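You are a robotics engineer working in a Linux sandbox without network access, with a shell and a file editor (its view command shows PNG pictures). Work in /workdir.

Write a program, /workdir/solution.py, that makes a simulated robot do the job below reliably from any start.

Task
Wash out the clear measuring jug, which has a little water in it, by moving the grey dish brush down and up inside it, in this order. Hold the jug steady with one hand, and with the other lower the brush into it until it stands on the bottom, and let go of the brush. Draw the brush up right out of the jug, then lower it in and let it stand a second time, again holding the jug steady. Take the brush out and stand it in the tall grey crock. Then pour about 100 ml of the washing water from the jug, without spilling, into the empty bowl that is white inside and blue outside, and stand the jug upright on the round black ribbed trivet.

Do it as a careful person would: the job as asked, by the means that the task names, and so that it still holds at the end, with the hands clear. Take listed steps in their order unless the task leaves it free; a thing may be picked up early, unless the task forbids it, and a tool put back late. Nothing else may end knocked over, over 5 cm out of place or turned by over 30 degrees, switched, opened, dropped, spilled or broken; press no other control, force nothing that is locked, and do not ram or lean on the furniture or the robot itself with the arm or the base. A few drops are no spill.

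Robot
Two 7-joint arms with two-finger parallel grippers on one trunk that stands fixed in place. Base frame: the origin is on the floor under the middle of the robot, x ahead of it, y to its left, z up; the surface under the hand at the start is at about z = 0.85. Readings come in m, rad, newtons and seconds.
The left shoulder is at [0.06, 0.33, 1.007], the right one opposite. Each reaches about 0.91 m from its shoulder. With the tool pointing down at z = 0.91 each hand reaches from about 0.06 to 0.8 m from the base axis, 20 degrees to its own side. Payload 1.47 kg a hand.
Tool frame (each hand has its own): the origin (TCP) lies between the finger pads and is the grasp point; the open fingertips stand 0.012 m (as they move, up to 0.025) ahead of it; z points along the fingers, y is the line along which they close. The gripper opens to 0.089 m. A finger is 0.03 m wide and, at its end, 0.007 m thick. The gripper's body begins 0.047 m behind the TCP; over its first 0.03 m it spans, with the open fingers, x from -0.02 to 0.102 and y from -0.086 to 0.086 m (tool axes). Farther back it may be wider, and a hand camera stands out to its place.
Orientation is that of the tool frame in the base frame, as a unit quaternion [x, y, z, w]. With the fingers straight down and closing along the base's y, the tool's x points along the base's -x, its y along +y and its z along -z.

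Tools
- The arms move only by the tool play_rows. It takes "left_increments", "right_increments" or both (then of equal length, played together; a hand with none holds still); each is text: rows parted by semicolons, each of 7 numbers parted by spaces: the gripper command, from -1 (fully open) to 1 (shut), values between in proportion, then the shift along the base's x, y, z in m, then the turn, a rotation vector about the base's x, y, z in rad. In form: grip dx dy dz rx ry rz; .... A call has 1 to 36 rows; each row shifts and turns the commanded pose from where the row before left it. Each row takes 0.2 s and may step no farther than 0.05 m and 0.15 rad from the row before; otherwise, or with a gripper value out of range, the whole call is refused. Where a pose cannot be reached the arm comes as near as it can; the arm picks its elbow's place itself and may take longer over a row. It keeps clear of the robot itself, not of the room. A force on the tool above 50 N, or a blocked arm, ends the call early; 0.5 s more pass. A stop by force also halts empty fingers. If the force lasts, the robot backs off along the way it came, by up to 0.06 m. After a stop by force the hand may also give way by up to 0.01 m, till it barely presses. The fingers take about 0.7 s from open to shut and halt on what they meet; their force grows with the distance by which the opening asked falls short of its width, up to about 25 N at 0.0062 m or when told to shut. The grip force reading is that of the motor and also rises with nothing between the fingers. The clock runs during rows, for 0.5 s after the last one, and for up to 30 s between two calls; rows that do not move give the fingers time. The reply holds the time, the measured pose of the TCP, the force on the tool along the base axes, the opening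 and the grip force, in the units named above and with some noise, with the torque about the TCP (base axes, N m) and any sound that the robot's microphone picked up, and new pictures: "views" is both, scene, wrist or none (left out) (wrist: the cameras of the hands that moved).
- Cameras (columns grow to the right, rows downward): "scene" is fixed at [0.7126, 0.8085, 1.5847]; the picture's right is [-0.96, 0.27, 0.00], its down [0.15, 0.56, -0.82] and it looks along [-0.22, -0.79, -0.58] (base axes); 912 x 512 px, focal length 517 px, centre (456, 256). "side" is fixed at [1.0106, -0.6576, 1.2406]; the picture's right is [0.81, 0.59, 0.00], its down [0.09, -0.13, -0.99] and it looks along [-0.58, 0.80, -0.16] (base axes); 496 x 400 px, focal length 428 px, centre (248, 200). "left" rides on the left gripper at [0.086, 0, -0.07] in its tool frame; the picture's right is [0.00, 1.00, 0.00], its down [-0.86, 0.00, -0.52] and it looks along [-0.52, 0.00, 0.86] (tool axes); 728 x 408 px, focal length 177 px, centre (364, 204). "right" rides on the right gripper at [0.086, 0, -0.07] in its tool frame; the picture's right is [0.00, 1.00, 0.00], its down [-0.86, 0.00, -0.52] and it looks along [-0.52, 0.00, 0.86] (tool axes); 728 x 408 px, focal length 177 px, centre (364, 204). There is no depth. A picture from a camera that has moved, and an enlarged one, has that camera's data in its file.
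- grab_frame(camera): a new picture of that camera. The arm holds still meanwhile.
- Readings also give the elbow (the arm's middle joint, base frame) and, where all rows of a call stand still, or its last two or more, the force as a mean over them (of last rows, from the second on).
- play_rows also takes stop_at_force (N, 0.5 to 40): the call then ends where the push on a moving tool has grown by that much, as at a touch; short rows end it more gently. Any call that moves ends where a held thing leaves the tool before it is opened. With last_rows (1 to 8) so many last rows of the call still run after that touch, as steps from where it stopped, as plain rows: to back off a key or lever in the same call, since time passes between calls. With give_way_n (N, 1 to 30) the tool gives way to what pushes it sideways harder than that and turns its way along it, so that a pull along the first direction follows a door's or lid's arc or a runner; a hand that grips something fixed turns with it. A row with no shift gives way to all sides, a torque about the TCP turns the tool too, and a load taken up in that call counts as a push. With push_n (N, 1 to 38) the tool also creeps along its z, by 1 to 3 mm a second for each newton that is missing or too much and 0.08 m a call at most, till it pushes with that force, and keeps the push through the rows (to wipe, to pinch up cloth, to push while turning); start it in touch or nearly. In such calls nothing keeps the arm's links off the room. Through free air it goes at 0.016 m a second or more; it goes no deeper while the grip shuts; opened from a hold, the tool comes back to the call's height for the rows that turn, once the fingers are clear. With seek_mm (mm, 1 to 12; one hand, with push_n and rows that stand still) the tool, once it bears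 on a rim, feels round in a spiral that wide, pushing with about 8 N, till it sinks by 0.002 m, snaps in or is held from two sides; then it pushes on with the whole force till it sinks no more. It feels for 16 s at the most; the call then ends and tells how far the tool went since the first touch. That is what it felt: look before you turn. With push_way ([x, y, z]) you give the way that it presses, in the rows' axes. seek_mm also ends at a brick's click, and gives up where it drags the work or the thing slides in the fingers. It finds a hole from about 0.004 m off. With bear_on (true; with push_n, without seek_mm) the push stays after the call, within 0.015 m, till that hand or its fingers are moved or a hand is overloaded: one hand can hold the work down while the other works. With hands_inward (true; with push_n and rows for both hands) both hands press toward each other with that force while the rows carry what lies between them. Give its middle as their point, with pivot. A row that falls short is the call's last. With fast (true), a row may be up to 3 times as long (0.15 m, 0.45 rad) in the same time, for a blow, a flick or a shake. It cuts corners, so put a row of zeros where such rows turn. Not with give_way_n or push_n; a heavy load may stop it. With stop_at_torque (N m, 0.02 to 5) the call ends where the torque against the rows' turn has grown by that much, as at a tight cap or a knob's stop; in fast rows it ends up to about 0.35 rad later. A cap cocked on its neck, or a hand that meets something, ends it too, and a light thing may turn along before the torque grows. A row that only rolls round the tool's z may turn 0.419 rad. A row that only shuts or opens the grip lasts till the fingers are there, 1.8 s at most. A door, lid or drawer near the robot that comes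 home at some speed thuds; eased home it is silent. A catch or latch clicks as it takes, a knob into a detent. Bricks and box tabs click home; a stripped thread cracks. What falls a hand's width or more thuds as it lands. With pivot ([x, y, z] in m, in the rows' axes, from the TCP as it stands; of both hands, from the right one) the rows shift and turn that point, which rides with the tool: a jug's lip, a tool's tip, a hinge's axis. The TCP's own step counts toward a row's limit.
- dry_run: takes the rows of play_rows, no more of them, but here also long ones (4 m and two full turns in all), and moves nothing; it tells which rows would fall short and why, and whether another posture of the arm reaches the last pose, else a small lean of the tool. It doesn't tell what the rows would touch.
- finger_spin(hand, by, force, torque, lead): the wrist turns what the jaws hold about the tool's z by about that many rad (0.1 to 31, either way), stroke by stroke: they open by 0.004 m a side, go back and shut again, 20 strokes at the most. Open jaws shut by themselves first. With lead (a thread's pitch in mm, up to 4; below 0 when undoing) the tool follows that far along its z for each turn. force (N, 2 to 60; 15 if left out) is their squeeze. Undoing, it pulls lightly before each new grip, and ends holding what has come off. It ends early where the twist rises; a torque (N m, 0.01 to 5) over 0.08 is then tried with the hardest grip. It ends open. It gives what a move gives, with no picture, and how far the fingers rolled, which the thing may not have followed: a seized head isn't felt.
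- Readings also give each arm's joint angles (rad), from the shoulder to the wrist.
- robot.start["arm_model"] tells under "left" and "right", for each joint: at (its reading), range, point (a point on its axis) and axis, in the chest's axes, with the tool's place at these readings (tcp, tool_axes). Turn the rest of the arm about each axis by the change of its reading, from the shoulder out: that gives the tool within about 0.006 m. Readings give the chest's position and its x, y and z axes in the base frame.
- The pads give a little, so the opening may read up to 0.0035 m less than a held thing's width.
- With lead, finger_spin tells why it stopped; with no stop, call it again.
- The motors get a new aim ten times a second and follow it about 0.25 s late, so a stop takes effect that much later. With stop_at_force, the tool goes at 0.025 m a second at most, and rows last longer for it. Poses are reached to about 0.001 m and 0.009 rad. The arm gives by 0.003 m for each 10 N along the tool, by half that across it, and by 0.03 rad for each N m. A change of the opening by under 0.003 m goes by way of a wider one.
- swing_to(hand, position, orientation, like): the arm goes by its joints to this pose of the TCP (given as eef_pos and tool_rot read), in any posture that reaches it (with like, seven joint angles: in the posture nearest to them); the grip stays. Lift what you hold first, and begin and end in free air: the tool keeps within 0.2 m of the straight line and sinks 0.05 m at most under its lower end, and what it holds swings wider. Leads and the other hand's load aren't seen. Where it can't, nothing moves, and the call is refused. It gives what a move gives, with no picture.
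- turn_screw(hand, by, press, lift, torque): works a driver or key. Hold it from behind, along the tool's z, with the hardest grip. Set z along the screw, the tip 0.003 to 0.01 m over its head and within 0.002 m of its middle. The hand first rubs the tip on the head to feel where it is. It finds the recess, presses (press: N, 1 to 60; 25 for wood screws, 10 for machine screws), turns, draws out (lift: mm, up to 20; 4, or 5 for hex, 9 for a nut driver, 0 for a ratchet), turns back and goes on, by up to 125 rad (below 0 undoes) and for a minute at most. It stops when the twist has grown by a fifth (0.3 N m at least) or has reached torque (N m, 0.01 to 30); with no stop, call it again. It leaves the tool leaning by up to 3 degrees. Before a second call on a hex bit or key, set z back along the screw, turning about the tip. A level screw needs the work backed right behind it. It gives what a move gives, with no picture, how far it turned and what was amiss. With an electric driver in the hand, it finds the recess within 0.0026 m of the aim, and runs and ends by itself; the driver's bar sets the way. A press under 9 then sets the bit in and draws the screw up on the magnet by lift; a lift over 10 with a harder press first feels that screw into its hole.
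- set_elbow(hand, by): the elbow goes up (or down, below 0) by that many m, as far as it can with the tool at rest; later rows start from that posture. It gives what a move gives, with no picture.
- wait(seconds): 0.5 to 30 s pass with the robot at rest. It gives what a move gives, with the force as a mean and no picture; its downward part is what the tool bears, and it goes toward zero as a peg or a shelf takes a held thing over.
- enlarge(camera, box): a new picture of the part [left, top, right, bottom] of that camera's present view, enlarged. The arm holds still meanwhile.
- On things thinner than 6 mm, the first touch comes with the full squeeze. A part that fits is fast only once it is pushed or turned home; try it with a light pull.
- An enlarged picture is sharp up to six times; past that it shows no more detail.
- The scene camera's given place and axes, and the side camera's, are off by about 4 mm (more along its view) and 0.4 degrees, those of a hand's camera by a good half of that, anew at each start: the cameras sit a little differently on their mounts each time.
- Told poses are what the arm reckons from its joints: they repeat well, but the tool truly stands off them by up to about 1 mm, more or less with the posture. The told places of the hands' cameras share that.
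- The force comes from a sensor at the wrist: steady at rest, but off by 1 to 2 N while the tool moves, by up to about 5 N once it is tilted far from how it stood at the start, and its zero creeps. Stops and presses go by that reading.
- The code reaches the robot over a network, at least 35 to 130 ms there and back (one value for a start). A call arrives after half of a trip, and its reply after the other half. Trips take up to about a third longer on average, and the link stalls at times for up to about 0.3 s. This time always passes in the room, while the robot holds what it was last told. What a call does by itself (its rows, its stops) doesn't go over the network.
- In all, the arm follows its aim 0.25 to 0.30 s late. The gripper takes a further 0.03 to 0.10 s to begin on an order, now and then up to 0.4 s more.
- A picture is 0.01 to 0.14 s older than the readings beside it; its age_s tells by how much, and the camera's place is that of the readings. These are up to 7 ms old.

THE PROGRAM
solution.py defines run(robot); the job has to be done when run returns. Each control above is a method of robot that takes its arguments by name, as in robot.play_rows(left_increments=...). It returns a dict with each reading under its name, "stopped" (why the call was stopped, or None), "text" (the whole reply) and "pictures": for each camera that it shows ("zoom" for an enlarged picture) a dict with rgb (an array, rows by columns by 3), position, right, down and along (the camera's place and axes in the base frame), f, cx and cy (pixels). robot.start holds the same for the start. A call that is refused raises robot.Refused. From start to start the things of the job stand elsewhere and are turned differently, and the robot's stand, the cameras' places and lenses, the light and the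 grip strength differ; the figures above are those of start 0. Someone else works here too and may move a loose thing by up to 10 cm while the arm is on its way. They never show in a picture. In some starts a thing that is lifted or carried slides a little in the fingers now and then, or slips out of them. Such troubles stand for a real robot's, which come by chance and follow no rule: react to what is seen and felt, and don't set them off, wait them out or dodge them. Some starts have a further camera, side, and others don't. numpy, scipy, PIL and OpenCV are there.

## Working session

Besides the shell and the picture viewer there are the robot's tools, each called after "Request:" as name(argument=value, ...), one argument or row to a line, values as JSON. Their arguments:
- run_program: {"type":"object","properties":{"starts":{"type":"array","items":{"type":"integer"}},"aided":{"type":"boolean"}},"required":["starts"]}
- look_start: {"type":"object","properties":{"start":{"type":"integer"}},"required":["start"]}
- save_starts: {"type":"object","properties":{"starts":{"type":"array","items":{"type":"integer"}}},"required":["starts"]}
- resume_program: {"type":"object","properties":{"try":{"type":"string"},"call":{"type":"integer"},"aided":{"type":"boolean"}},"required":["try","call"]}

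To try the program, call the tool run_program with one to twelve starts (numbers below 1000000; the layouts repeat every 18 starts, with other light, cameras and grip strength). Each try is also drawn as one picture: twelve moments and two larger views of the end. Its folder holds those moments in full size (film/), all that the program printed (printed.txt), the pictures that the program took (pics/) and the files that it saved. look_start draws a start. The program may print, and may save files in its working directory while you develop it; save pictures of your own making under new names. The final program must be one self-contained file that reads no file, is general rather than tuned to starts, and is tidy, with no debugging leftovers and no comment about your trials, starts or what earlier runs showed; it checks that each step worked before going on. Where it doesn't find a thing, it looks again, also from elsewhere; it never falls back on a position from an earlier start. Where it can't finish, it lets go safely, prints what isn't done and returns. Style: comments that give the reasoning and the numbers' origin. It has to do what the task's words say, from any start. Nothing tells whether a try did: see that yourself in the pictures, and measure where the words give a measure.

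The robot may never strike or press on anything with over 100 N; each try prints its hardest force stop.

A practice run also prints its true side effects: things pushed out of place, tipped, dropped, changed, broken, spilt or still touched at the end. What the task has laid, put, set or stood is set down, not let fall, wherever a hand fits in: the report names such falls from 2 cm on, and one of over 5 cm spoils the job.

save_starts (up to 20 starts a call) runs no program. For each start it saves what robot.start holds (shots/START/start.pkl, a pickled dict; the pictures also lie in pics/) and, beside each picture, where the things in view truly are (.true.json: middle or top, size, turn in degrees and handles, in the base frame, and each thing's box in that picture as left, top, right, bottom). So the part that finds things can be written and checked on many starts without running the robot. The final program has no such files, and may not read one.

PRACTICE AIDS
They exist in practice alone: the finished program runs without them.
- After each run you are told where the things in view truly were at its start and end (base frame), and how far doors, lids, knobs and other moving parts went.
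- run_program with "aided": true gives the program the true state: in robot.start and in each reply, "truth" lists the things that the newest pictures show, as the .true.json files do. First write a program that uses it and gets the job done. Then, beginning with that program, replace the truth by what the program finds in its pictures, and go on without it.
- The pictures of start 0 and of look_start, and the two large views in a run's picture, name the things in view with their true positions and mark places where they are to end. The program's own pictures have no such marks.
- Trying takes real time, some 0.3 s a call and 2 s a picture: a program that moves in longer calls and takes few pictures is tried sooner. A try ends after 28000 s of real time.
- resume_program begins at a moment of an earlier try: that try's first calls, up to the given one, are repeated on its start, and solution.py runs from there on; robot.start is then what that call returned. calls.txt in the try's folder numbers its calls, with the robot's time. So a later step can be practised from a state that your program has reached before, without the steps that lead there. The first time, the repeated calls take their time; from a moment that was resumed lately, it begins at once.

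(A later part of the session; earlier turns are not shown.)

```bash
cd /workdir; cat src/3_hand.py
```

```text
# ---------------------------------------------------------------------------------------------
# Planning and moving
# ---------------------------------------------------------------------------------------------

# The longest shift and turn of a row (the robot allows 0.05 m and 0.15 rad).
BRISK, STEADY, GENTLE, CREEPING = (0.04, 0.13), (0.028, 0.09), (0.01, 0.05), (0.0025, 0.02)
POURING = (0.01, 0.02)
THINNEST = {"brush": 0.009, "jug": 0.0012}
Plan = namedtuple("Plan", "way first last cost")   # first and last are postures
IS_FINGER = hand_balls(0)[:, 3] < 0.017


def distances(a, b):
    """Between each of the points a (..., n, 3) and each of the points b (..., m, 3)."""
    square = ((a * a).sum(-1)[..., None] + (b * b).sum(-1)[..., None, :]
              - 2 * a @ b.swapaxes(-1, -2))
    return np.sqrt(np.maximum(square, 0))


def tool_balls(tool, gap, load, hold):
    """The middles and radii of the balls round the gripper and, if it has one, round its load."""
    own, more = hand_balls(gap), LOAD_BALLS.get(load, np.zeros((0, 4)))
    middles = np.concatenate([carry(tool, own[:, :3]), carry(tool @ hold, more[:, :3])], -2)
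    return middles, np.r_[own[:, 3], more[:, 3]]


class Hand:
    """One arm with its gripper: its readings, the choice of its moves, and the moves."""

    def __init__(self, robot, name, readings, things):
        self.robot, self.name, self.readings, self.things = robot, name, readings, things
        self.arm = Arm(readings["arm_model"][name], np.array(readings["chest position"]))
        self.side = np.sign(self.arm.shoulder[1])
        self.other = None
        self.command = -1.0
        self.load = None        # the name of the thing that is carried
        self.hold = np.eye(4)   # its pose in the tool frame
        self.way_out = None     # where it backs off to from among the things
        self.random = np.random.default_rng(0)

    @property
    def pose(self):
        pose = shift(self.readings[self.name + "_eef_pos"])
        pose[:3, :3] = Rotation.from_quat(self.readings[self.name + "_tool_rot"]).as_matrix()
        return pose

    @property
    def q(self):
        return np.array(self.readings[self.name + "_joint angles"])

    @property
    def gap(self):
        return self.readings[self.name + "_finger_gap"]

    def balls(self):
        """The middles and radii of the balls round the whole arm as it stands."""
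        middles, radii = tool_balls(self.pose, self.gap, self.load, self.hold)
        return np.vstack([self.arm.link_balls(self.q)[0], middles]), np.r_[LINK_BALLS[:, 4], radii]

    def hulls(self):
        """Clouds of points whose hulls make up the arm as it stands."""
        globe = np.vstack([circle(np.cos(a), np.sin(a), 10) for a in np.linspace(-1.3, 1.3, 6)])
        links = zip(self.arm.link_balls(self.q)[0], LINK_BALLS[:, 4])
        return ([middle + globe * radius for middle, radius in links]
                + [carry(self.pose, hull) for hull in hand_hulls(self.gap)])

    def clearances(self, middles, load, near):
        """How far points are from each obstacle."""
        x, y, z = np.moveaxis(middles, -1, 0)
        # Things that are no part of the job are not searched for. Those among the job's things
        # are low (dishes, cutlery, a tray); tall ones (tins, cartons) stand behind them.
        back = max(pose[0, 3] for pose in self.things.values()) + 0.13 if self.things else 0
        gaps = {"counter": z - TABLE - (0 if "counter" in near else 0.06),
                "back": np.maximum(back - x, z - TABLE - 0.22),
                "pole": np.hypot(x + 0.1, y) - 0.06}
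        for name, pose in self.things.items():
            if name in (load, self.load, self.other.load):
                continue
            if name == "brush":
                balls = LOAD_BALLS[name]
                gaps[name] = (distances(middles, carry(pose, balls[:, :3])) - balls[:, 3]).min(-1)
                continue
            gaps[name] = np.inf
            for offset, radius, height in COLUMNS[name]:
                foot = carry(pose, X[None] * offset)[0]
                out, up = np.hypot(x - foot[0], y - foot[1]) - radius, z - foot[2] - height
                gap = np.where((out > 0) & (up > 0), np.hypot(out, up), np.maximum(out, up))
                gaps[name] = np.minimum(gaps[name], gap)
        others, radii = self.other.balls()
        # Where the other arm is, is known to 1 mm: it needs less of a margin.
        gaps["other arm"] = (distances(middles, others) - radii).min(-1) + 0.007
        return gaps

    def spare(self, middles, radii, load, near=(), touching=None):
        """The room that balls have beyond their safety margin; below 0 they are too close. The
        things named in near get no margin, and the balls marked as touching may meet them."""
        least = np.inf
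        for name, gap in self.clearances(middles, load, near).items():
            if name in near:
                # Room towards what the hand works on is scarce by nature: it counts fourfold.
                gap = np.where(touching, np.inf, 4 * (gap - radii))
            else:
                gap = gap - radii - 0.012
            least = np.minimum(least, gap.min(-1))
        return least

    def tool_spare(self, tool, gap, load, hold, near=()):
        middles, radii = tool_balls(tool, gap, load, hold)
        touching = np.r_[IS_FINGER, np.ones(len(radii) - len(IS_FINGER), bool)]
        return self.spare(middles, radii, load, near, touching)

    def arm_spare(self, q, load, hold):
        """The same for the links, and for the wrist, hand and load towards their own arm."""
        middles, tool = self.arm.link_balls(q)
        radii = LINK_BALLS[:, 4]
        ends, sizes = tool_balls(tool, FULL_GAP, load, hold)
        ends = np.concatenate([middles[..., 13:, :], ends[..., sizes > 0.01, :]], -2)
        gaps = (distances(ends, middles[..., :12, :]) - radii[:12]
                - np.r_[radii[13:], sizes[sizes > 0.01]][:, None])
        own = np.minimum(gaps[..., :7].min((-1, -2)), 3 * gaps[..., 5:, 7:].min((-1, -2)))
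        return np.minimum(own, self.spare(middles[..., 5:, :], radii[5:] + 0.01, load))

    def plans(self, ways, costs, gaps, near, switch=np.inf, start=None):
        """Those of the ways (lists of tool poses, joined by straight lines) that the arm can
        follow, each in its best posture, the best first. gaps gives the opening on the way to each
        pose. At the pose numbered switch the hand lets its load go, or takes up the first thing in
        near. start is the only posture to try."""
        ways, costs = np.array(ways), np.array(costs, float)
        holds, later = np.tile(self.hold, (len(ways), 1, 1)), None
        if not self.load and switch < len(gaps):
            holds, later = inverse(ways[:, switch]) @ self.things[near[0]], near[0]
        loads = [self.load if k <= switch else later for k in range(len(gaps))]
        for k in range(start is not None, len(gaps)):
            clear = self.tool_spare(ways[:, k], gaps[k], loads[k], holds, near) > 0
            ways, costs, holds = ways[clear], costs[clear], holds[clear]
        if not len(ways):
            return []
        path = [(0, ways[:, 0])] if start is None else []
        for k in range(1, len(gaps)):
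            path += [(k, poses) for poses in between(ways[:, k - 1], ways[:, k], 0.04, 0.16)]
        spare = np.min([self.tool_spare(poses, gaps[k], loads[k], holds, near)
                        for k, poses in path], 0)
        which = np.flatnonzero(spare > 0)
        if start is None:
            which = np.repeat(which, int(np.clip(2000 // max(len(which), 1), 5, 120)))
            q, usable = self.arm.solve(self.guesses(len(which)), ways[which, 0])
            q, which = q[usable], which[usable]
        else:
            q = np.tile(start, (len(which), 1))
        first, spare = q, spare[which]
        slack, effort = np.full(len(q), np.inf), np.zeros(len(q))
        for k, poses in path:
            if not len(q):
                return []
            change = self.arm.step(q, poses[which])[0]
            rest, error = self.arm.step(q + change, poses[which])
            q = q + change + rest
            effort = effort + norm(change) ** 2
            slack = np.minimum(slack, self.arm.slack(q))
            spare = np.minimum(spare, self.arm_spare(q, loads[k], holds[which]))
            # A big change of the joints for one small step marks a singular posture.
            good = (spare > 0) & (slack > 0.04) & (error < 0.04) & (norm(change) < 0.75)
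            q, first, which, spare, slack, effort = (
                a[good] for a in (q, first, which, spare, slack, effort))
        # An arm that is twisted about its long links is hard to get on from.
        total = (costs[which] + 2 * np.exp(-spare / 0.015) + 2 * np.exp(-slack / 0.2)
                 + 0.25 * effort + 0.12 * norm(first - self.q) + 0.04 * norm(first[:, [2, 4]]) ** 2)
        order = np.argsort(total)
        order = order[np.sort(np.unique(which[order], return_index=True)[1])]
        return [Plan(ways[which[k]], first[k], q[k], total[k]) for k in order]

    def begin(self, ways, costs, gaps, near, switch=np.inf, sequel=lambda plan: 0):
        """Go to the first pose of the best way, and return that way. One that begins close by
        is reached in a straight line, which also keeps the jug upright; else the arm takes the
        posture that suits the way best. sequel gives the cost of what has to follow a plan."""
        def ranked(plans):
            rated = ((plan.cost + sequel(plan), plan) for plan in plans[:25])
            usable = itertools.islice((pair for pair in rated if pair[0] < np.inf), 4)
            return [plan for _, plan in sorted(usable, key=lambda pair: pair[0])]

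        def from_here(ways, costs):
            return self.plans([[self.pose, *way] for way in ways], costs, [self.gap, *gaps],
                              near, switch + 1, self.q) if len(ways) else []

        ways = np.array(ways)
        move, rotation = difference(self.pose, ways[:, 0])
        close = (norm(move) < 0.13) & (norm(rotation) < 0.7) & (costs < np.min(costs) + 2)
        close |= self.load == "jug"
        for plan in ranked(from_here(ways[close], (costs + 0.5 * norm(rotation))[close])):
            self.move((plan.way[1], STEADY))
            return plan.way[1:]
        for plan in ranked(self.plans(ways, costs, gaps, near, switch)):
            with suppress(NoWay):
                self.travel(self.route(plan.first))
                if abs(self.q - plan.first).max() < 0.12 or from_here([plan.way], [0]):
                    return plan.way
        raise NoWay(f"the {self.name} hand cannot get to the {near[0]}")

    def after(self, plan, gap):
        """A stand-in for this hand as it would be at the end of a plan."""
        twin = copy(self)
        twin.readings = {
            self.name + "_eef_pos": place(plan.way[-1]), self.name + "_finger_gap": gap,
            self.name + "_tool_rot": Rotation.from_matrix(plan.way[-1, :3, :3]).as_quat(),
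            self.name + "_joint angles": plan.last}
        return twin

    def guesses(self, count):
        """Postures to solve from: some like the present one, the others with the elbow up."""
        q = self.random.uniform([-2, -1.3, -1.3, 0.9, -2.5, -0.5, -3],
                                [2, 0.7, 1.3, 2.4, 2.5, 2.4, 3], (count, 7))
        q[::4] = self.q + self.random.normal(0, 0.3, q[::4].shape)
        return q

    def route(self, goal):
        """Postures between which the arm can go straight by its joints, ending with the goal."""
        start = self.q

        def spare(q):
            tool = self.arm.links(q)[1]
            room = np.minimum(self.tool_spare(tool, self.gap, self.load, self.hold),
                              self.arm_spare(q, self.load, self.hold))
            if self.load == "jug":
                room = np.where((tool @ self.hold)[..., 2, 2] > np.cos(15 * DEG), room, -1)
            return room

        def clear(a, b, count):
            q = a[:, None] + (b - a)[:, None] * np.linspace(0, 1, count)[:, None]
            # The way keeps 0.02 m more than the margin, except close to ends that have less.
            need = np.minimum(0.02, np.minimum(ends[0] + 0.05 * norm(q - start),
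                                               ends[1] + 0.05 * norm(q - goal)))
            return (spare(q) > need).all(1)

        ends = spare(np.array([start, goal])) - 0.004
        if clear(start[None], goal[None], 60)[0]:
            return [goal]
        for spread, parts in itertools.product((0.3, 0.6, 1.0, 1.5), ([0.5], [0.1, 0.9])):
            vias = (start + (goal - start) * np.array(parts)[:, None]
                    + self.random.normal(0, spread, (250, len(parts), 7)))
            vias = np.clip(vias, self.arm.low + 0.15, self.arm.high - 0.15)
            routes = np.concatenate([np.tile(start, (250, 1, 1)), vias,
                                     np.tile(goal, (250, 1, 1))], 1)
            routes = routes[np.argsort(norm(np.diff(routes, axis=1)).sum(1))]
            for count, keep in ((8, 250), (50, 20)):
                routes = routes[:keep]
                for k in range(len(parts) + 1):
                    routes = routes[clear(routes[:, k], routes[:, k + 1], count)]
            if len(routes):
                return list(routes[0, 1:])
        raise NoWay(f"the {self.name} arm is hemmed in")

    def travel(self, todo):
        while todo:
            tools = self.arm.links(np.linspace(self.q, todo[0], 15))[1]
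            line = np.linspace(place(tools[0]), place(tools[-1]), 15)
            # swing_to takes the straight way by the joints only while the tool keeps within
            # 0.2 m of the straight line and sinks less than 0.05 m: longer ways are halved.
            if (norm(place(tools) - line).max() > 0.14
                    or tools[:, 2, 3].min() < line[:, 2].min() - 0.03):
                todo.insert(0, (self.q + todo[0]) / 2)
                continue
            q = todo.pop(0)
            self.call("swing_to", hand=self.name, position=place(tools[-1]).tolist(), like=q.tolist(),
                      orientation=Rotation.from_matrix(tools[-1, :3, :3]).as_quat().tolist())
            if todo and abs(self.q - q).max() > 0.3:
                raise NoWay(f"the {self.name} arm did not take the posture asked for")

    def call(self, control, **arguments):
        try:
            self.readings.update(getattr(self.robot, control)(**arguments))
        except self.robot.Refused as refusal:
            raise NoWay(f"{control} was refused: {refusal}") from None
        if self.load:
            self.things[self.load] = self.pose @ self.hold
            if self.gap < THINNEST[self.load]:
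                name, self.load = self.load, None
                raise Trouble(f"the {name} slipped out of the {self.name} hand")
        if self.readings["stopped"]:
            raise Trouble(self.readings["stopped"])

    def play(self, rows, **options):
        for k in range(0, len(rows), 36):
            text = "; ".join(" ".join(f"{value:.5f}" for value in (self.command, *row))
                             for row in rows[k:k + 36])
            self.call("play_rows", **{self.name + "_increments": text}, **options)

    def move(self, *legs, **options):
        """Go in straight lines; each leg is a pose and a pace."""
        poses = [self.pose]
        for goal, pace in legs:
            poses += between(poses[-1], goal, *pace)
        rows = [np.concatenate(difference(a, b)) for a, b in zip(poses, poses[1:])]
        if np.abs(rows).sum() > 0.003:
            self.play(rows, **options)
        move, rotation = difference(self.pose, poses[-1])
        if norm(move) > 0.008 or norm(rotation) > 0.05:
            raise Trouble(f"the {self.name} hand fell short of its goal")

    def touch_down(self, depth):
        """Lower the load by at most that much; tells whether it came to stand on something.
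        2.5 N is just above the error of the force reading while the tool moves."""
        try:
            self.move((raised(self.pose, -depth), CREEPING), stop_at_force=2.5)
        except Trouble as stop:
            if "as much as was asked" in str(stop):
                return True
            raise
        return False

    def set_gap(self, gap):
        command, self.command = self.command, 1 - 2 * gap / FULL_GAP
        if command != self.command or abs(self.gap - gap) > 0.005:
            self.play(np.zeros((2, 6)))

    def grip(self, name):
        """Shut the fingers. All that they are to take is between 0.003 and 0.025 m thick."""
        self.set_gap(0)
        if not THINNEST[name] < self.gap < 0.03:
            raise Trouble(f"the {self.name} hand missed the {name}")

    def take(self, name):
        self.grip(name)
        self.load, self.hold = name, inverse(self.pose) @ self.things[name]

    def let_go(self, gap):
        self.load = None
        self.set_gap(gap)
```

```bash
cd /workdir; cat src/4_eyes.py
```

```text
# ---------------------------------------------------------------------------------------------
# Seeing
# ---------------------------------------------------------------------------------------------

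CELL = 0.0025   # of the maps that are searched: about one pixel of the plain pictures
WORKSPACE = np.array([[0.12, -0.6], [1.05, 0.72]])   # as far as the arms reach over the counter
IN_SIGHT = 0.4  # the least part of an outline by which a thing is judged
WATER_HEIGHT, WATER_RADIUS = 0.021, 0.0485
# The side camera is not always there, and looks too flat over the counter to place things.
CAMERAS = ("scene", "left", "right")
# The errors given for their mounts: shifts along, then turns about, right, down and along.
MOUNT_ERRORS = np.outer([1, 0.6, 0.6], [0.004, 0.004, 0.012, 0.4 * DEG, 0.4 * DEG, 0.4 * DEG])


def edge_field(image, valid, by_hue):
    """The direction of the edge at each pixel as (cos 2a, sin 2a), so that light on dark and dark
    on light count alike. Its length nears 1 where the edge stands out from the grain, however
    faint it is, and random texture averages to 0. The brush is as bright as the counter and only
    a little bluer, so with by_hue a change of hue counts sixfold."""
    image = np.log(image.astype(np.float32) + 20)
    if by_hue:
        image += 5 * (image - image.mean(2, keepdims=True))
    image = cv2.GaussianBlur(image, (0, 0), 0.8)
    dx, dy = cv2.Scharr(image, -1, 1, 0), cv2.Scharr(image, -1, 0, 1)
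    xx, yy, xy = (dx * dx).sum(2), (dy * dy).sum(2), (dx * dy).sum(2)
    energy = xx + yy + 1e-9
    # Only narrow ridges of the slope count, which leaves out soft shadows.
    sharp = cv2.morphologyEx(np.sqrt(energy), cv2.MORPH_TOPHAT, np.ones((5, 5))) ** 2
    grain = np.median(energy[valid]) + 0.01 if valid.any() else 1
    strength = np.float32(valid * sharp / (sharp + grain))
    return np.dstack([yy - xx, -2 * xy]) * (strength / energy)[..., None]


def doubled(direction):
    x, y = np.moveaxis(unit(direction), -1, 0)
    return np.stack([x * x - y * y, 2 * x * y], -1)


def sample(image, pixels):
    return cv2.remap(image, pixels.astype(np.float32), None, cv2.INTER_LINEAR)


def levers(points, normals, frame):
    """How far points move along their normals for small shifts and turns of a frame."""
    return np.c_[normals @ frame[:3, :3], np.cross(points - place(frame), normals) @ frame[:3, :3]]


class View:
    """A picture with its camera, whose pose has the picture's right, down and along as axes."""

    def __init__(self, camera, picture, eyes):
        self.camera, self.rgb, self.f = camera, picture["rgb"], picture["f"]
        self.slot = np.arange(6) + 6 * CAMERAS.index(camera)
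        self.centre = np.array([picture["cx"], picture["cy"]]) - 0.5
        self.open = np.ones(self.rgb.shape[:2], np.float32)
        self.fields = {}
        self.aim(eyes)

    def aim(self, eyes):
        self.pose = eyes.carrier(self.camera) @ eyes.mounts[self.camera]
        self.eye, self.axes = place(self.pose), self.pose[:3, :3]
        self.covariance = eyes.covariance[np.ix_(self.slot, self.slot)]

    def depth(self, points):
        return (points - self.eye) @ self.axes[:, 2]

    def pixels(self, points):
        local = (points - self.eye) @ self.axes
        return self.centre + self.f * local[..., :2] / np.maximum(local[..., 2:], 1e-3)

    def pixel_size(self, point):
        return max(self.depth(point), 0.05) / self.f

    def error(self, point):
        """How far beside a point this camera may see it. The arms add 1 mm to their mounts'."""
        effect = levers(point, np.cross(np.eye(3), unit(point - self.eye)), self.pose)
        return np.sqrt(np.trace(effect @ self.covariance @ effect.T) / 2 + 0.001 ** 2)

    def block(self, cloud):
        """Mark what lies behind the hull of these points as hidden."""
        cloud = cloud[self.depth(cloud) > 0.005]
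        if len(cloud) > 2:
            cv2.fillConvexPoly(self.open, cv2.convexHull(self.pixels(cloud).astype(np.int32)), 0)

    def shown(self, points):
        return sample(self.open, self.pixels(points)[None])[0] > 0.99

    def outline(self, shape, pose):
        return shape(carry(inverse(pose), self.eye[None])[0])

    def sight(self, shape, pose):
        """The part of an outline that is in sight."""
        return self.shown(carry(pose, self.outline(shape, pose)[:, :3])).mean()

    def field(self, blur, by_hue):
        if (blur, by_hue) not in self.fields:
            self.fields[blur, by_hue] = (
                cv2.GaussianBlur(self.field(0, by_hue), (0, 0), blur) * blur ** 0.5 if blur
                else edge_field(self.rgb, self.open > 0, by_hue))
        return self.fields[blur, by_hue]

    def match(self, shape, poses, blur):
        """For each of several like poses, how well each point of the outline lies on edges that
        are blurred by that many m: 1 at best, 0 by chance."""
        points, tangents = np.hsplit(self.outline(shape, poses[0]), 2)
        pixels = self.pixels(carry(poses, points))
        directions = doubled(self.pixels(carry(poses, points + 0.001 * tangents)) - pixels)
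        octave = np.log2(blur / self.pixel_size(carry(poses[0], points).mean(0)))
        field = self.field(2 ** int(np.clip(round(octave), 0, 4)),
                           shape in (brush_outline, tail_outline))
        return (sample(field, pixels) * directions).sum(-1)

    def colours(self, points):
        """The logarithms of red, green and blue at those of the points that are in sight."""
        return np.log(sample(self.rgb, self.pixels(points)[None])[0] + 5.0)[self.shown(points)]


# A shape is a function that gives a thing's outline (points with their tangents, in the thing's
# frame) as it is seen from a camera at the place "eye" in that frame.

def loop(points):
    return np.c_[points, unit(np.roll(points, -1, 0) - np.roll(points, 1, 0))]


def ring(radius, z, count=60):
    return loop(circle(radius, z, count))


def flanks(spine, width, thickness, eye):
    """Both edges of a bar that runs in the x-z plane, with elliptic sections of these half axes."""
    tangent = unit(np.gradient(spine, axis=0))
    a = Y * np.reshape(width, (-1, 1))
    b = np.cross(tangent, Y) * np.reshape(thickness, (-1, 1))
    across = np.cross(tangent, spine - eye)
    share = unit(np.c_[(a * across).sum(1), (b * across).sum(1)])
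    edges = [spine + side * (a * share[:, :1] + b * share[:, 1:]) for side in (-1, 1)]
    return np.vstack([np.c_[edge, unit(np.gradient(edge, axis=0))] for edge in edges])


def sides(foot, rim, height, eye):
    radius = np.linspace(foot, rim, 16)
    return flanks(np.linspace(0.005, height - 0.005, 16)[:, None] * Z, radius, radius, eye)


def jug_rim():
    """The spout is drawn out of the round rim over about 25 degrees to each side."""
    angle = np.linspace(-np.pi, np.pi, 72, endpoint=False)
    spout = (-JUG_LIP[0] - JUG_RIM) * np.exp(-((np.pi - abs(angle)) / (16 * DEG)) ** 2)
    return loop(heading(angle) * (JUG_RIM - 0.0007 + spout)[:, None] + Z * (JUG_HEIGHT - 0.0005))


def jug_handle(eye):
    bend = np.linspace(0, np.pi / 2, 7)
    x = np.r_[np.linspace(0.062, 0.078, 5), 0.081 + 0.0145 * np.sin(bend),
              np.linspace(0.0955, 0.094, 16)]
    z = np.r_[np.full(5, 0.1325), 0.118 + 0.0145 * np.cos(bend), np.linspace(0.113, 0.033, 16)]
    return flanks(np.c_[x, 0 * x, z], 0.011, 0.0045, eye)


def jug_body(eye):
    return np.vstack([ring(WATER_RADIUS, WATER_HEIGHT), ring(JUG_RIM - 0.0007, JUG_HEIGHT),
                      sides(JUG_FOOT, JUG_RIM, JUG_HEIGHT, eye)])


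def jug_marks(eye):
    return np.vstack([jug_rim(), jug_handle(eye)])


def jug_outline(eye, level=WATER_HEIGHT):
    return np.vstack([ring(WATER_RADIUS, level), jug_marks(eye),
                      sides(JUG_FOOT, JUG_RIM, JUG_HEIGHT, eye)])


def drained_jug_outline(eye):
    return jug_outline(eye, 0.006)


def crock_outline(eye):
    foot = ring(CROCK_RIM - 0.003, 0.002, 40)
    return np.vstack([ring(CROCK_RIM, CROCK_HEIGHT - 0.002),
                      ring(CROCK_RIM - 0.006, CROCK_HEIGHT - 0.001, 30),
                      sides(CROCK_RIM - 0.002, CROCK_RIM, CROCK_HEIGHT, eye),
                      foot[foot[:, :2] @ eye[:2] > CROCK_RIM ** 2]])


def brush_head(eye):
    """The edge of the 0.006 m thick disc that stands out, and the bristles that face the eye."""
    towards, out = unit(carry(inverse(BRUSH_HEAD), eye[None])[0]), circle(1, 0, 28)
    facing = out @ towards
    edge = out * HEAD_RADIUS - Z * 0.003 * np.tanh(8 * facing * towards[2])[:, None]
    edge = loop(carry(BRUSH_HEAD, edge))
    roots = carry(BRUSH_HEAD, 0.9 * HEAD_RADIUS * out)
    tips = carry(BRUSH_HEAD, BRISTLE_RADIUS * out - Z * BRISTLE_LENGTH)
    bristles = np.c_[0.3 * roots + 0.7 * tips, unit(tips - roots)]
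    return np.vstack([edge[edge[:, 0] > 0.079], bristles[facing > 0]])


def brush_outline(eye):
    x = np.linspace(BRUSH_HOLE[0], 0.072, 30)
    _, width, thickness = brush_section(x)
    # The tail is half an ellipsoid round the hole.
    half_axes = np.array([0.0115, width[0], thickness[0]])
    towards = unit((eye - BRUSH_HOLE) / half_axes)
    facing = tool_pose(np.zeros(3), towards, unit(np.cross(towards, [1, 0.01, 0.2])))
    tail = loop(carry(facing, circle(1, 0, 24)) * half_axes + BRUSH_HOLE)
    hole = loop(circle(0.0039, np.sign(towards[2]) * thickness[0], 12) + BRUSH_HOLE)
    return np.vstack([flanks(brush_spine(x), width, thickness, eye),
                      tail[tail[:, 0] < x[0] + 0.002], hole, brush_head(eye)])


def tail_outline(eye):
    """What stands out of the crock."""
    outline = brush_outline(eye)
    return outline[outline[:, 0] < -0.04]


def bowl_outline(eye):
    return ring(BOWL_RIM - 0.001, BOWL_HEIGHT - 0.001)


def trivet_outline(eye):
    return np.vstack([ring(TRIVET_RIM, TRIVET_HEIGHT - 0.003),
                      ring(TRIVET_RIM - 0.009, TRIVET_HEIGHT, 30)])


def disc(radius, z):
    return np.vstack([circle(radius * part, z, 24) for part in (0.25, 0.5, 0.75, 1)])


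# How each thing looks. patterns: the nearly level parts of its outline, by which it is searched
# for. least: the match that it has to reach, about half of that of a clear picture. inside: where
# its tint is taken. tints: the bounds of its brightness, redness and blueness (see tint_fits).
Looks = namedtuple("Looks", "shape patterns least inside tints")
LOOKS = {
    "jug": Looks(jug_outline, [ring(WATER_RADIUS, WATER_HEIGHT, 120), ring(JUG_RIM, JUG_HEIGHT, 120)],
                 0.2, disc(0.04, WATER_HEIGHT), [(-0.6, 0.05), (-0.12, -0.01), (-0.06, 0.07)]),
    "crock": Looks(crock_outline, [ring(CROCK_RIM - 0.001, CROCK_HEIGHT, 120)],
                   0.33, disc(0.055, CROCK_HEIGHT), [(-1.1, 0.5), (-0.03, 0.08), (-0.1, 0.05)]),
    "bowl": Looks(bowl_outline, [ring(BOWL_RIM - 0.001, BOWL_HEIGHT, 120)],
                  0.45, disc(0.06, BOWL_HEIGHT), [(-0.7, 0.4), (-0.06, 0.12), (-0.17, 0.02)]),
    "trivet": Looks(trivet_outline, [ring(TRIVET_RIM, TRIVET_HEIGHT - 0.003, 120)],
                    0.38, disc(0.08, TRIVET_HEIGHT), [(-1.6, -0.35), (-0.07, 0.07), (-0.06, 0.1)]),
    "brush": Looks(brush_outline, [brush_outline(Z)], 0.25, brush_spine(np.linspace(-0.1, 0.1, 40)),
                   [(-0.8, 0.3), (-0.06, 0.05), (0.008, 0.14)])}


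def tint_fits(name, views, pose):
    """Whether at least half of the pictures show the thing's tint there. The tint is its
    brightness, redness and blueness as logarithms of the ratio to the counter beside it, so that
    the light and the camera's colour cast cancel. The brush needs counter on both of its sides."""
    inside, (low, high) = LOOKS[name].inside, np.transpose(LOOKS[name].tints)
    across = 0.024 * np.cross(pose[2, :3], X)
    besides = [inside + across, inside - across] if name == "brush" else [disc(0.22, 0)[24:]]
    votes = []
    for view in views:
        own, *others = (view.colours(carry(pose, points)) for points in (inside, *besides))
        if min(map(len, (own, *others))) < 8:
            continue
        votes.append(True)
        for other in others:
            # The counter is the greyer half of what lies beside the thing.
            colourful = np.ptp(other, axis=1)
            red, green, blue = own.mean(0) - np.median(other[colourful <= np.median(colourful)], 0)
            tint = green, red - green, blue - green
            votes[-1] &= ((low < tint) & (tint < high)).all()
    return 2 * sum(votes) >= len(votes) > 0


def candidates(name, patterns, views, box, count):
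    """The likeliest poses of a thing on the counter within a box. Each picture is laid flat on
    the plane of each pattern, where the pattern has the same shape wherever the thing stands."""
    reach, middle = int(0.135 / CELL), np.r_[box.mean(0), TABLE]
    xs, ys = (np.arange(low - reach * CELL, high + reach * CELL, CELL) for low, high in box.T)
    grid = np.dstack([*np.meshgrid(xs, ys), np.zeros((len(ys), len(xs)))])
    yaws = np.arange(0, 360, 4) * DEG if name == "brush" else [0.0]
    votes = np.zeros((len(yaws), len(ys) - 2 * reach, len(xs) - 2 * reach), np.float32)
    for view, pattern in itertools.product(views, patterns):
        pixels = view.pixels(grid + Z * (TABLE + pattern[:, 2].mean()))
        shrink = CELL / view.pixel_size(middle)
        flat = sample(cv2.GaussianBlur(view.rgb, (0, 0), min(0.3 * shrink, 2)), pixels)
        valid = cv2.erode(sample(view.open, pixels), np.ones((5, 5))) > 0.99
        if not valid.any():
            continue
        field = edge_field(flat, valid, name == "brush")
        if name == "brush":
            # It is grey on grey. Without this, any long edge of wood or metal would outvote it.
            colour = np.log(cv2.blur(flat, (3, 3)) + np.float32(5))
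            colour -= np.median(colour[valid], 0)
            strange = (np.ptp(colour, axis=2) > 0.25) | (abs(colour[..., 1]) > 1)
            field[cv2.dilate(np.uint8(strange & valid), np.ones((7, 7))) > 0] = 0
        field = cv2.GaussianBlur(field, (0, 0), 0.7)
        # Each camera's votes are spread by its error, so that those of several cameras meet.
        spread = np.ones([3 + 2 * int(view.error(middle) / CELL)] * 2)
        for k, yaw in enumerate(yaws):
            spin = turn(Z * yaw)[:2, :3].T
            column, row = np.round(pattern[:, :3] @ spin / CELL).astype(int).T
            wide, high = abs(column).max(), abs(row).max()
            kernel = np.zeros((2 * high + 1, 2 * wide + 1, 2), np.float32)
            np.add.at(kernel, (row + high, column + wide), doubled(pattern[:, 3:] @ spin))
            part = field[reach - high:high - reach, reach - wide:wide - reach]
            vote = cv2.matchTemplate(part, kernel / len(pattern), cv2.TM_CCORR)
            votes[k] += cv2.dilate(vote, spread) + 0.1 * vote
    best, grid, poses = votes.max(0), grid[reach:-reach, reach:-reach], []
    for _ in range(count):
        row, column = np.unravel_index(best.argmax(), best.shape)
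        poses.append(standing(grid[row, column], yaws[votes[:, row, column].argmax()]))
< truncated lines 307-341 >
...doubt, np.repeat([view.error(place(self.pose)), 0], 3))
        pose = Guess(self.pose, doubt, self.pivot).fit([view], shape)
        return Sighting(view, pose, view.match(shape, pose[None], 0.0004)[0],
                        max(view.sight(shape, pose), IN_SIGHT))


Sighting = namedtuple("Sighting", "view pose matches sight")


def clarity(sightings):
    """The match of what is in sight. A scrap of an outline matches anywhere, so the added 0.1
    asks more of it."""
    return (sum(seen.matches.mean() for seen in sightings)
            / (sum(seen.sight for seen in sightings) + 0.1))


class Eyes:
    """Takes the pictures and finds the things in them. Each thing that is found on the counter
    also tells how the cameras truly sit, since its size and the counter's height are known."""

    def __init__(self, robot, hands, things):
        self.robot, self.things = robot, things
        self.hands = {hand.name: hand for hand in hands}
        self.plain = {camera: robot.start["pictures"][camera] for camera in CAMERAS}
        self.mounts, self.covariance = {}, np.diag(MOUNT_ERRORS.ravel() ** 2)
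        for camera, picture in self.plain.items():
            pose = tool_pose(*(np.array(picture[k]) for k in ("position", "along", "down")))
            self.mounts[camera] = inverse(self.carrier(camera)) @ pose

    def carrier(self, camera):
        return self.hands[camera].pose if camera in self.hands else np.eye(4)

    def view(self, camera, picture, target):
        """The picture, with all marked as hidden that the arms and the crock put before target."""
        view = View(camera, picture, self)
        clouds = [cloud for hand in self.hands.values() for cloud in hand.hulls()]
        if "crock" in self.things and norm(place(self.things["crock"])[:2] - target[:2]) > 0.07:
            clouds.append(carry(self.things["crock"], np.vstack(
                [circle(CROCK_RIM + 0.003, z, 16) for z in (0, CROCK_HEIGHT)])))
        for cloud in clouds:
            if 0.04 < norm(cloud.mean(0) - view.eye) < norm(target - view.eye) + 0.1:
                view.block(cloud)
        return view

    def close_up(self, camera, target, radius):
        blank = View(camera, self.plain[camera], self)
        size = np.array(blank.open.shape[::-1])
        zoom = np.clip(size[1] * blank.pixel_size(target) / (2 * radius), 1, 6)
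        if zoom < 1.2:
            picture = self.robot.grab_frame(camera=camera)["pictures"][camera]
        else:
            corner = np.clip(blank.pixels(target) - size / zoom / 2, 0, size - size / zoom)
            box = np.r_[corner, corner + size / zoom].astype(int).tolist()
            picture = self.robot.enlarge(camera=camera, box=box)["pictures"]["zoom"]
        return self.view(camera, picture, target)

    def close_ups(self, shape, pose, radius=0.19):
        """New pictures, of about 1 mm a pixel, from the cameras that have the place in sight."""
        target = carry(pose, shape(Z)[:, :3]).mean(0)
        blanks = [self.view(camera, picture, target) for camera, picture in self.plain.items()]
        return [self.close_up(blank.camera, target, radius) for blank in blanks
                if blank.sight(shape, pose) > IN_SIGHT]

    @staticmethod
    def sightings(views, shape, guess):
        return [guess.sighting(view, shape) for view in views
                if view.sight(shape, guess.pose) > IN_SIGHT]

    def fuse(self, sightings, shape, guess):
        """The pose and the changes of the mounts that best explain the sightings, by least
        squares, and the covariance that the mounts are left with. Each piece of edge spans a
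        plane with its camera, and its point of the outline has to lie in that plane."""
        sightings = sorted(sightings, key=lambda seen: -clarity([seen]))
        sightings = [seen for seen in sightings if clarity([seen]) > 0.6 * clarity(sightings[:1])]
        # The unknowns: 18 for the mounts, 1 mm of play along each axis for each picture, the pose.
        prior = block_diag(np.linalg.inv(self.covariance), np.eye(9) / 0.001 ** 2, np.eye(6))
        unknowns = np.zeros(len(prior))
        for _ in range(3):
            pose, rows, misses = guess.poses(unknowns[-6:]), [], []
            for k, (view, own, matches, _) in enumerate(sightings):
                points, tangents = np.hsplit(view.outline(shape, own), 2)
                found, expected = carry(own, points), carry(pose, points)
                normals = unit(np.cross(found - view.eye, tangents @ own[:3, :3].T))
                row = np.zeros((len(points), len(prior)))
                row[:, view.slot] = -levers(expected, normals, view.pose)
                row[:, 18 + 3 * k:21 + 3 * k] = normals
                row[:, -6:] = levers(expected, normals, pose @ guess.pivot) * guess.doubt
                # A clear outline counts as ten measurements, each true to 1 mm or half a pixel.
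                weights = (np.sqrt(10 * matches.clip(0) / len(points))
                           / np.hypot(0.001, view.pixel_size(place(own)) / 2))
                rows.append(row * weights[:, None])
                misses.append((((found - expected) * normals).sum(1)
                               + row[:, -6:] @ unknowns[-6:]) * weights)
            rows, misses = np.vstack(rows), np.concatenate(misses)
            covariance = np.linalg.inv(prior + rows.T @ rows)
            unknowns = covariance @ rows.T @ misses
        strain = norm(rows @ unknowns - misses) ** 2 + unknowns[:-6] @ prior[:-6] @ unknowns
        self.last = (clarity(sightings), strain, sightings)
        # Over four sigmas in all: one of the pictures was misread, most likely the least clear.
        if strain > 16 and len(sightings) > 1:
            return self.fuse(sightings[:-1], shape, guess)
        return guess.poses(unknowns[-6:]), unknowns[:18].reshape(3, 6), covariance[:18, :18]

    def search(self, name, views, box, count):
        """The pose of a thing that stands or lies on the counter within a box, or None."""
        looks, directed = LOOKS[name], name in ("jug", "brush")
        doubt = [0.012 if name == "brush" else 0.005, 0.005, 0, 0, 0, 0.06 * directed]
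        found = [([], None)]
        for rest, patterns in self.rests(name):
            for pose in candidates(name, patterns, views, box, count):
                if not self.may_be(name, views, pose @ rest):
                    continue
                if name == "jug":
                    turns = self.handle_turns(views, pose)
                else:
                    turns = [0, np.pi] if directed else [0]
                for angle in turns:
                    guess = Guess(pose @ turn(Z * angle) @ rest, doubt, inverse(rest))
                    found.append((self.sightings(views, looks.shape, guess), rest))
        best, rest = max(found, key=lambda pair: clarity(pair[0]))
        if clarity(best) < looks.least:
            return None
        rough = upright(max(best, key=lambda seen: clarity([seen])).pose @ inverse(rest)) @ rest
        pose, changes, covariance = self.fuse(
            best, looks.shape, Guess(rough, [0.1, 0.1, 0, 0, 0, directed], inverse(rest)))
        # The height of a brush that has rolled over is too unsure to set the cameras by.
        if rest[2, 2] == 1:
            self.covariance = covariance
            for camera, change in zip(CAMERAS, changes):
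                self.mounts[camera] = self.mounts[camera] @ shift(change[:3]) @ turn(change[3:])
            for view in views:
                view.aim(self)
        return pose

    def may_be(self, name, views, pose):
        """Away from its last place, a thing has to show its tint, where nothing else stands."""
        gaps = {known: norm(place(pose) - place(other)) for known, other in self.things.items()}
        if gaps.pop(name, 1) < 0.015:
            return True
        gaps.pop("brush", None)
        return min(gaps.values(), default=1) > 0.08 and tint_fits(name, views, pose)

    def rests(self, name):
        """The ways in which a thing may rest on the counter, each with the patterns that it is
        then searched by. A brush that has fallen may lie on its side or on its back."""
        yield np.eye(4), LOOKS[name].patterns
        last = self.things.get(name, standing([0, 0]))
        if name == "brush" and not np.allclose(last, upright(last)):
            for rest in map(lying_brush, np.array([65, 95, 125, 180, 235, 265, 295]) * DEG):
                points, tangents = np.hsplit(brush_outline(rest[2, :3]), 2)
                yield rest, [np.c_[carry(rest, points), tangents @ rest[:3, :3].T]]

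    @staticmethod
    def handle_turns(views, pose):
        """The two likeliest directions of the handle of a jug whose body stands at this pose."""
        angles = np.arange(0, 360, 3) * DEG
        votes = np.zeros(len(angles))
        for view in views:
            body = Guess(pose, [0.005, 0.005, 0, 0, 0, 0]).sighting(view, jug_body).pose
            votes += [view.match(jug_marks, body @ turn([Z * angle]), 0.001).mean()
                      for angle in angles]
        first = angles[votes.argmax()]
        votes[abs(wrap(angles - first)) < 10 * DEG] = -np.inf
        return first, angles[votes.argmax()]

    def locate(self, name):
        """Find a thing on the counter: round its last place first, then everywhere."""
        pose = None
        if name in self.things:
            last = upright(self.things[name])
            # Someone may have moved it by 0.1 m.
            box = place(last)[:2] + np.array([[-0.125], [0.125]])
            pose = self.search(name, self.close_ups(LOOKS[name].shape, last), box, 2)
        if pose is None:
            self.survey([name])
        else:
            self.things[name] = pose

    def survey(self, names):
        middle = np.r_[WORKSPACE.mean(0), TABLE]
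        views = [self.close_up(camera, middle, np.inf) for camera in self.plain]
        for name in names:
            # The hand that takes the brush points down, and so reaches only 0.8 m.
            box = WORKSPACE.clip(max=0.8) if name == "brush" else WORKSPACE
            pose = self.search(name, views, box, 6)
            if pose is None:
                raise Trouble(f"the {name} is not to be seen")
            self.things[name] = pose

    def refine(self, views, shape, guesses, least):
        """The pose near one of the guesses that the pictures bear out best, or None. The first
        guess is the expected one: another has to match better by a tenth to take its place."""
        if not views:
            return None
        poses = [guess.fit(views, shape, 0.001) for guess in guesses]
        scores = [sum(view.match(shape, pose[None], 0.001).mean() for view in views)
                  for pose in poses]
        best = np.argmax(np.r_[1.1 * scores[0], scores[1:]])
        guess = guesses[best]
        seen = self.sightings(views, shape, Guess(poses[best], 0.25 * guess.doubt, guess.pivot))
        return self.fuse(seen, shape, guess)[0] if clarity(seen) > least else None

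    def load(self, side, shape):
        """The pose of what a hand carries, or None if it is not seen. Between the pads a thing
        can slide, and turn about the line along which they close; the round brush can roll."""
        hand = self.hands[side]
        doubt = [0.006, 0.001, 0.004, 0.15 if hand.load == "brush" else 0.03, 0.06, 0.025]
        guesses = [Guess(hand.pose @ turn(Y * sag * DEG) @ hand.hold, doubt, inverse(hand.hold))
                   for sag in (0, -9, 9, -18, 18)]
        views = self.close_ups(shape, guesses[0].pose)
        return self.refine(views, shape, guesses, LOOKS[hand.load].least)

    def standing_brush(self, hollow):
        """The pose of the brush in the jug or the crock, or None if it is not in there."""
        shape = brush_outline if hollow == "jug" else tail_outline
        views = self.close_ups(shape, self.things[hollow] @ shift(Z * 0.03) @ HANGING)
        # It may have rolled along the rim, or fallen in: try every way in which it can lean.
        poses = [self.things[hollow] @ turn(Z * side) @ leaning_brush(hollow, roll)
                 for roll in np.arange(0, 360, 45) * DEG for side in np.arange(0, 360, 8) * DEG]
        poses.sort(key=lambda pose: -sum(view.match(shape, pose[None], 0.004).mean() for view in views))
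        guesses = [Guess(pose, [0.005, 0.007, 0.007, 0.25, 0.05, 0.05], shift(GRIP_POINT / 2))
                   for pose in (self.things["brush"], *poses[:4])]
        return self.refine(views, shape, guesses, LOOKS["brush"].least)

    def jug_on_trivet(self):
        """Whether the jug is seen to stand upright with its whole foot on the trivet."""
        last = self.things["jug"]
        guess = Guess(raised(upright(last), TRIVET_HEIGHT), [0.008, 0.008, 0, 0, 0, 0.1])
        views = self.close_ups(drained_jug_outline, guess.pose)
        pose = self.refine(views, drained_jug_outline, [guess], LOOKS["jug"].least)
        return (pose is not None
                and norm((place(pose) - place(self.things["trivet"]))[:2]) < TRIVET_RIM - JUG_FOOT)

    def water_in_bowl(self):
        """How many ml the bowl holds, or None if no camera sees into it. The water's edge is the
        height on the bowl's wall at which the white turns darker and less red. Under 20 ml
        hardly cover the floor, and read as 0."""
        heights = np.arange(0.013, 0.036, 0.0002)
        wall = np.array([circle(np.interp(z, *BOWL_WALL), z, 90) for z in heights])
        steps = [np.zeros((len(heights) - 8, 0))]
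        for view in self.close_ups(bowl_outline, self.things["bowl"], 0.11):
            seen = Guess(self.things["bowl"], [0.003, 0.003, 0, 0, 0, 0]).sighting(view, bowl_outline)
            if clarity([seen]) < LOOKS["bowl"].least:
                continue
            pose = seen.pose
            # The near side of the bowl hides part of its wall.
            rays = carry(inverse(pose), view.eye[None]) - wall
            at_rim = wall + rays * (BOWL_HEIGHT - wall[..., 2:]) / rays[..., 2:]
            pixels = view.pixels(carry(pose, wall))
            shown = (norm(at_rim[..., :2]) < BOWL_RIM - 0.008) & (sample(view.open, pixels) > 0.99)
            colour = np.log(cv2.GaussianBlur(view.rgb, (0, 0), 1) + np.float32(5))
            wetness = np.where(shown, sample(colour, pixels) @ [-1.2, 0.5, 0.5], np.nan)
            steps.append(np.clip(wetness[:-8] - wetness[8:], -0.06, 0.06))
        steps = np.hstack(steps)
        counts = np.isfinite(steps).sum(1)
        strength = np.nansum(steps, 1) / (counts + 10)
        self.last = '%.3f %d %d' % (strength.max(), counts[0], counts[-1])
        if strength.max() < 0.02:
            return 0 if counts.min() > 20 else None
        peak = (abs(np.arange(len(strength)) - strength.argmax()) < 8) * strength ** 4
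        z = np.linspace(BOWL_WALL[0][0], np.average(heights[4:-4], weights=peak), 50)
        return 1e6 * np.pi * np.mean(np.interp(z, *BOWL_WALL) ** 2) * np.ptp(z)
```

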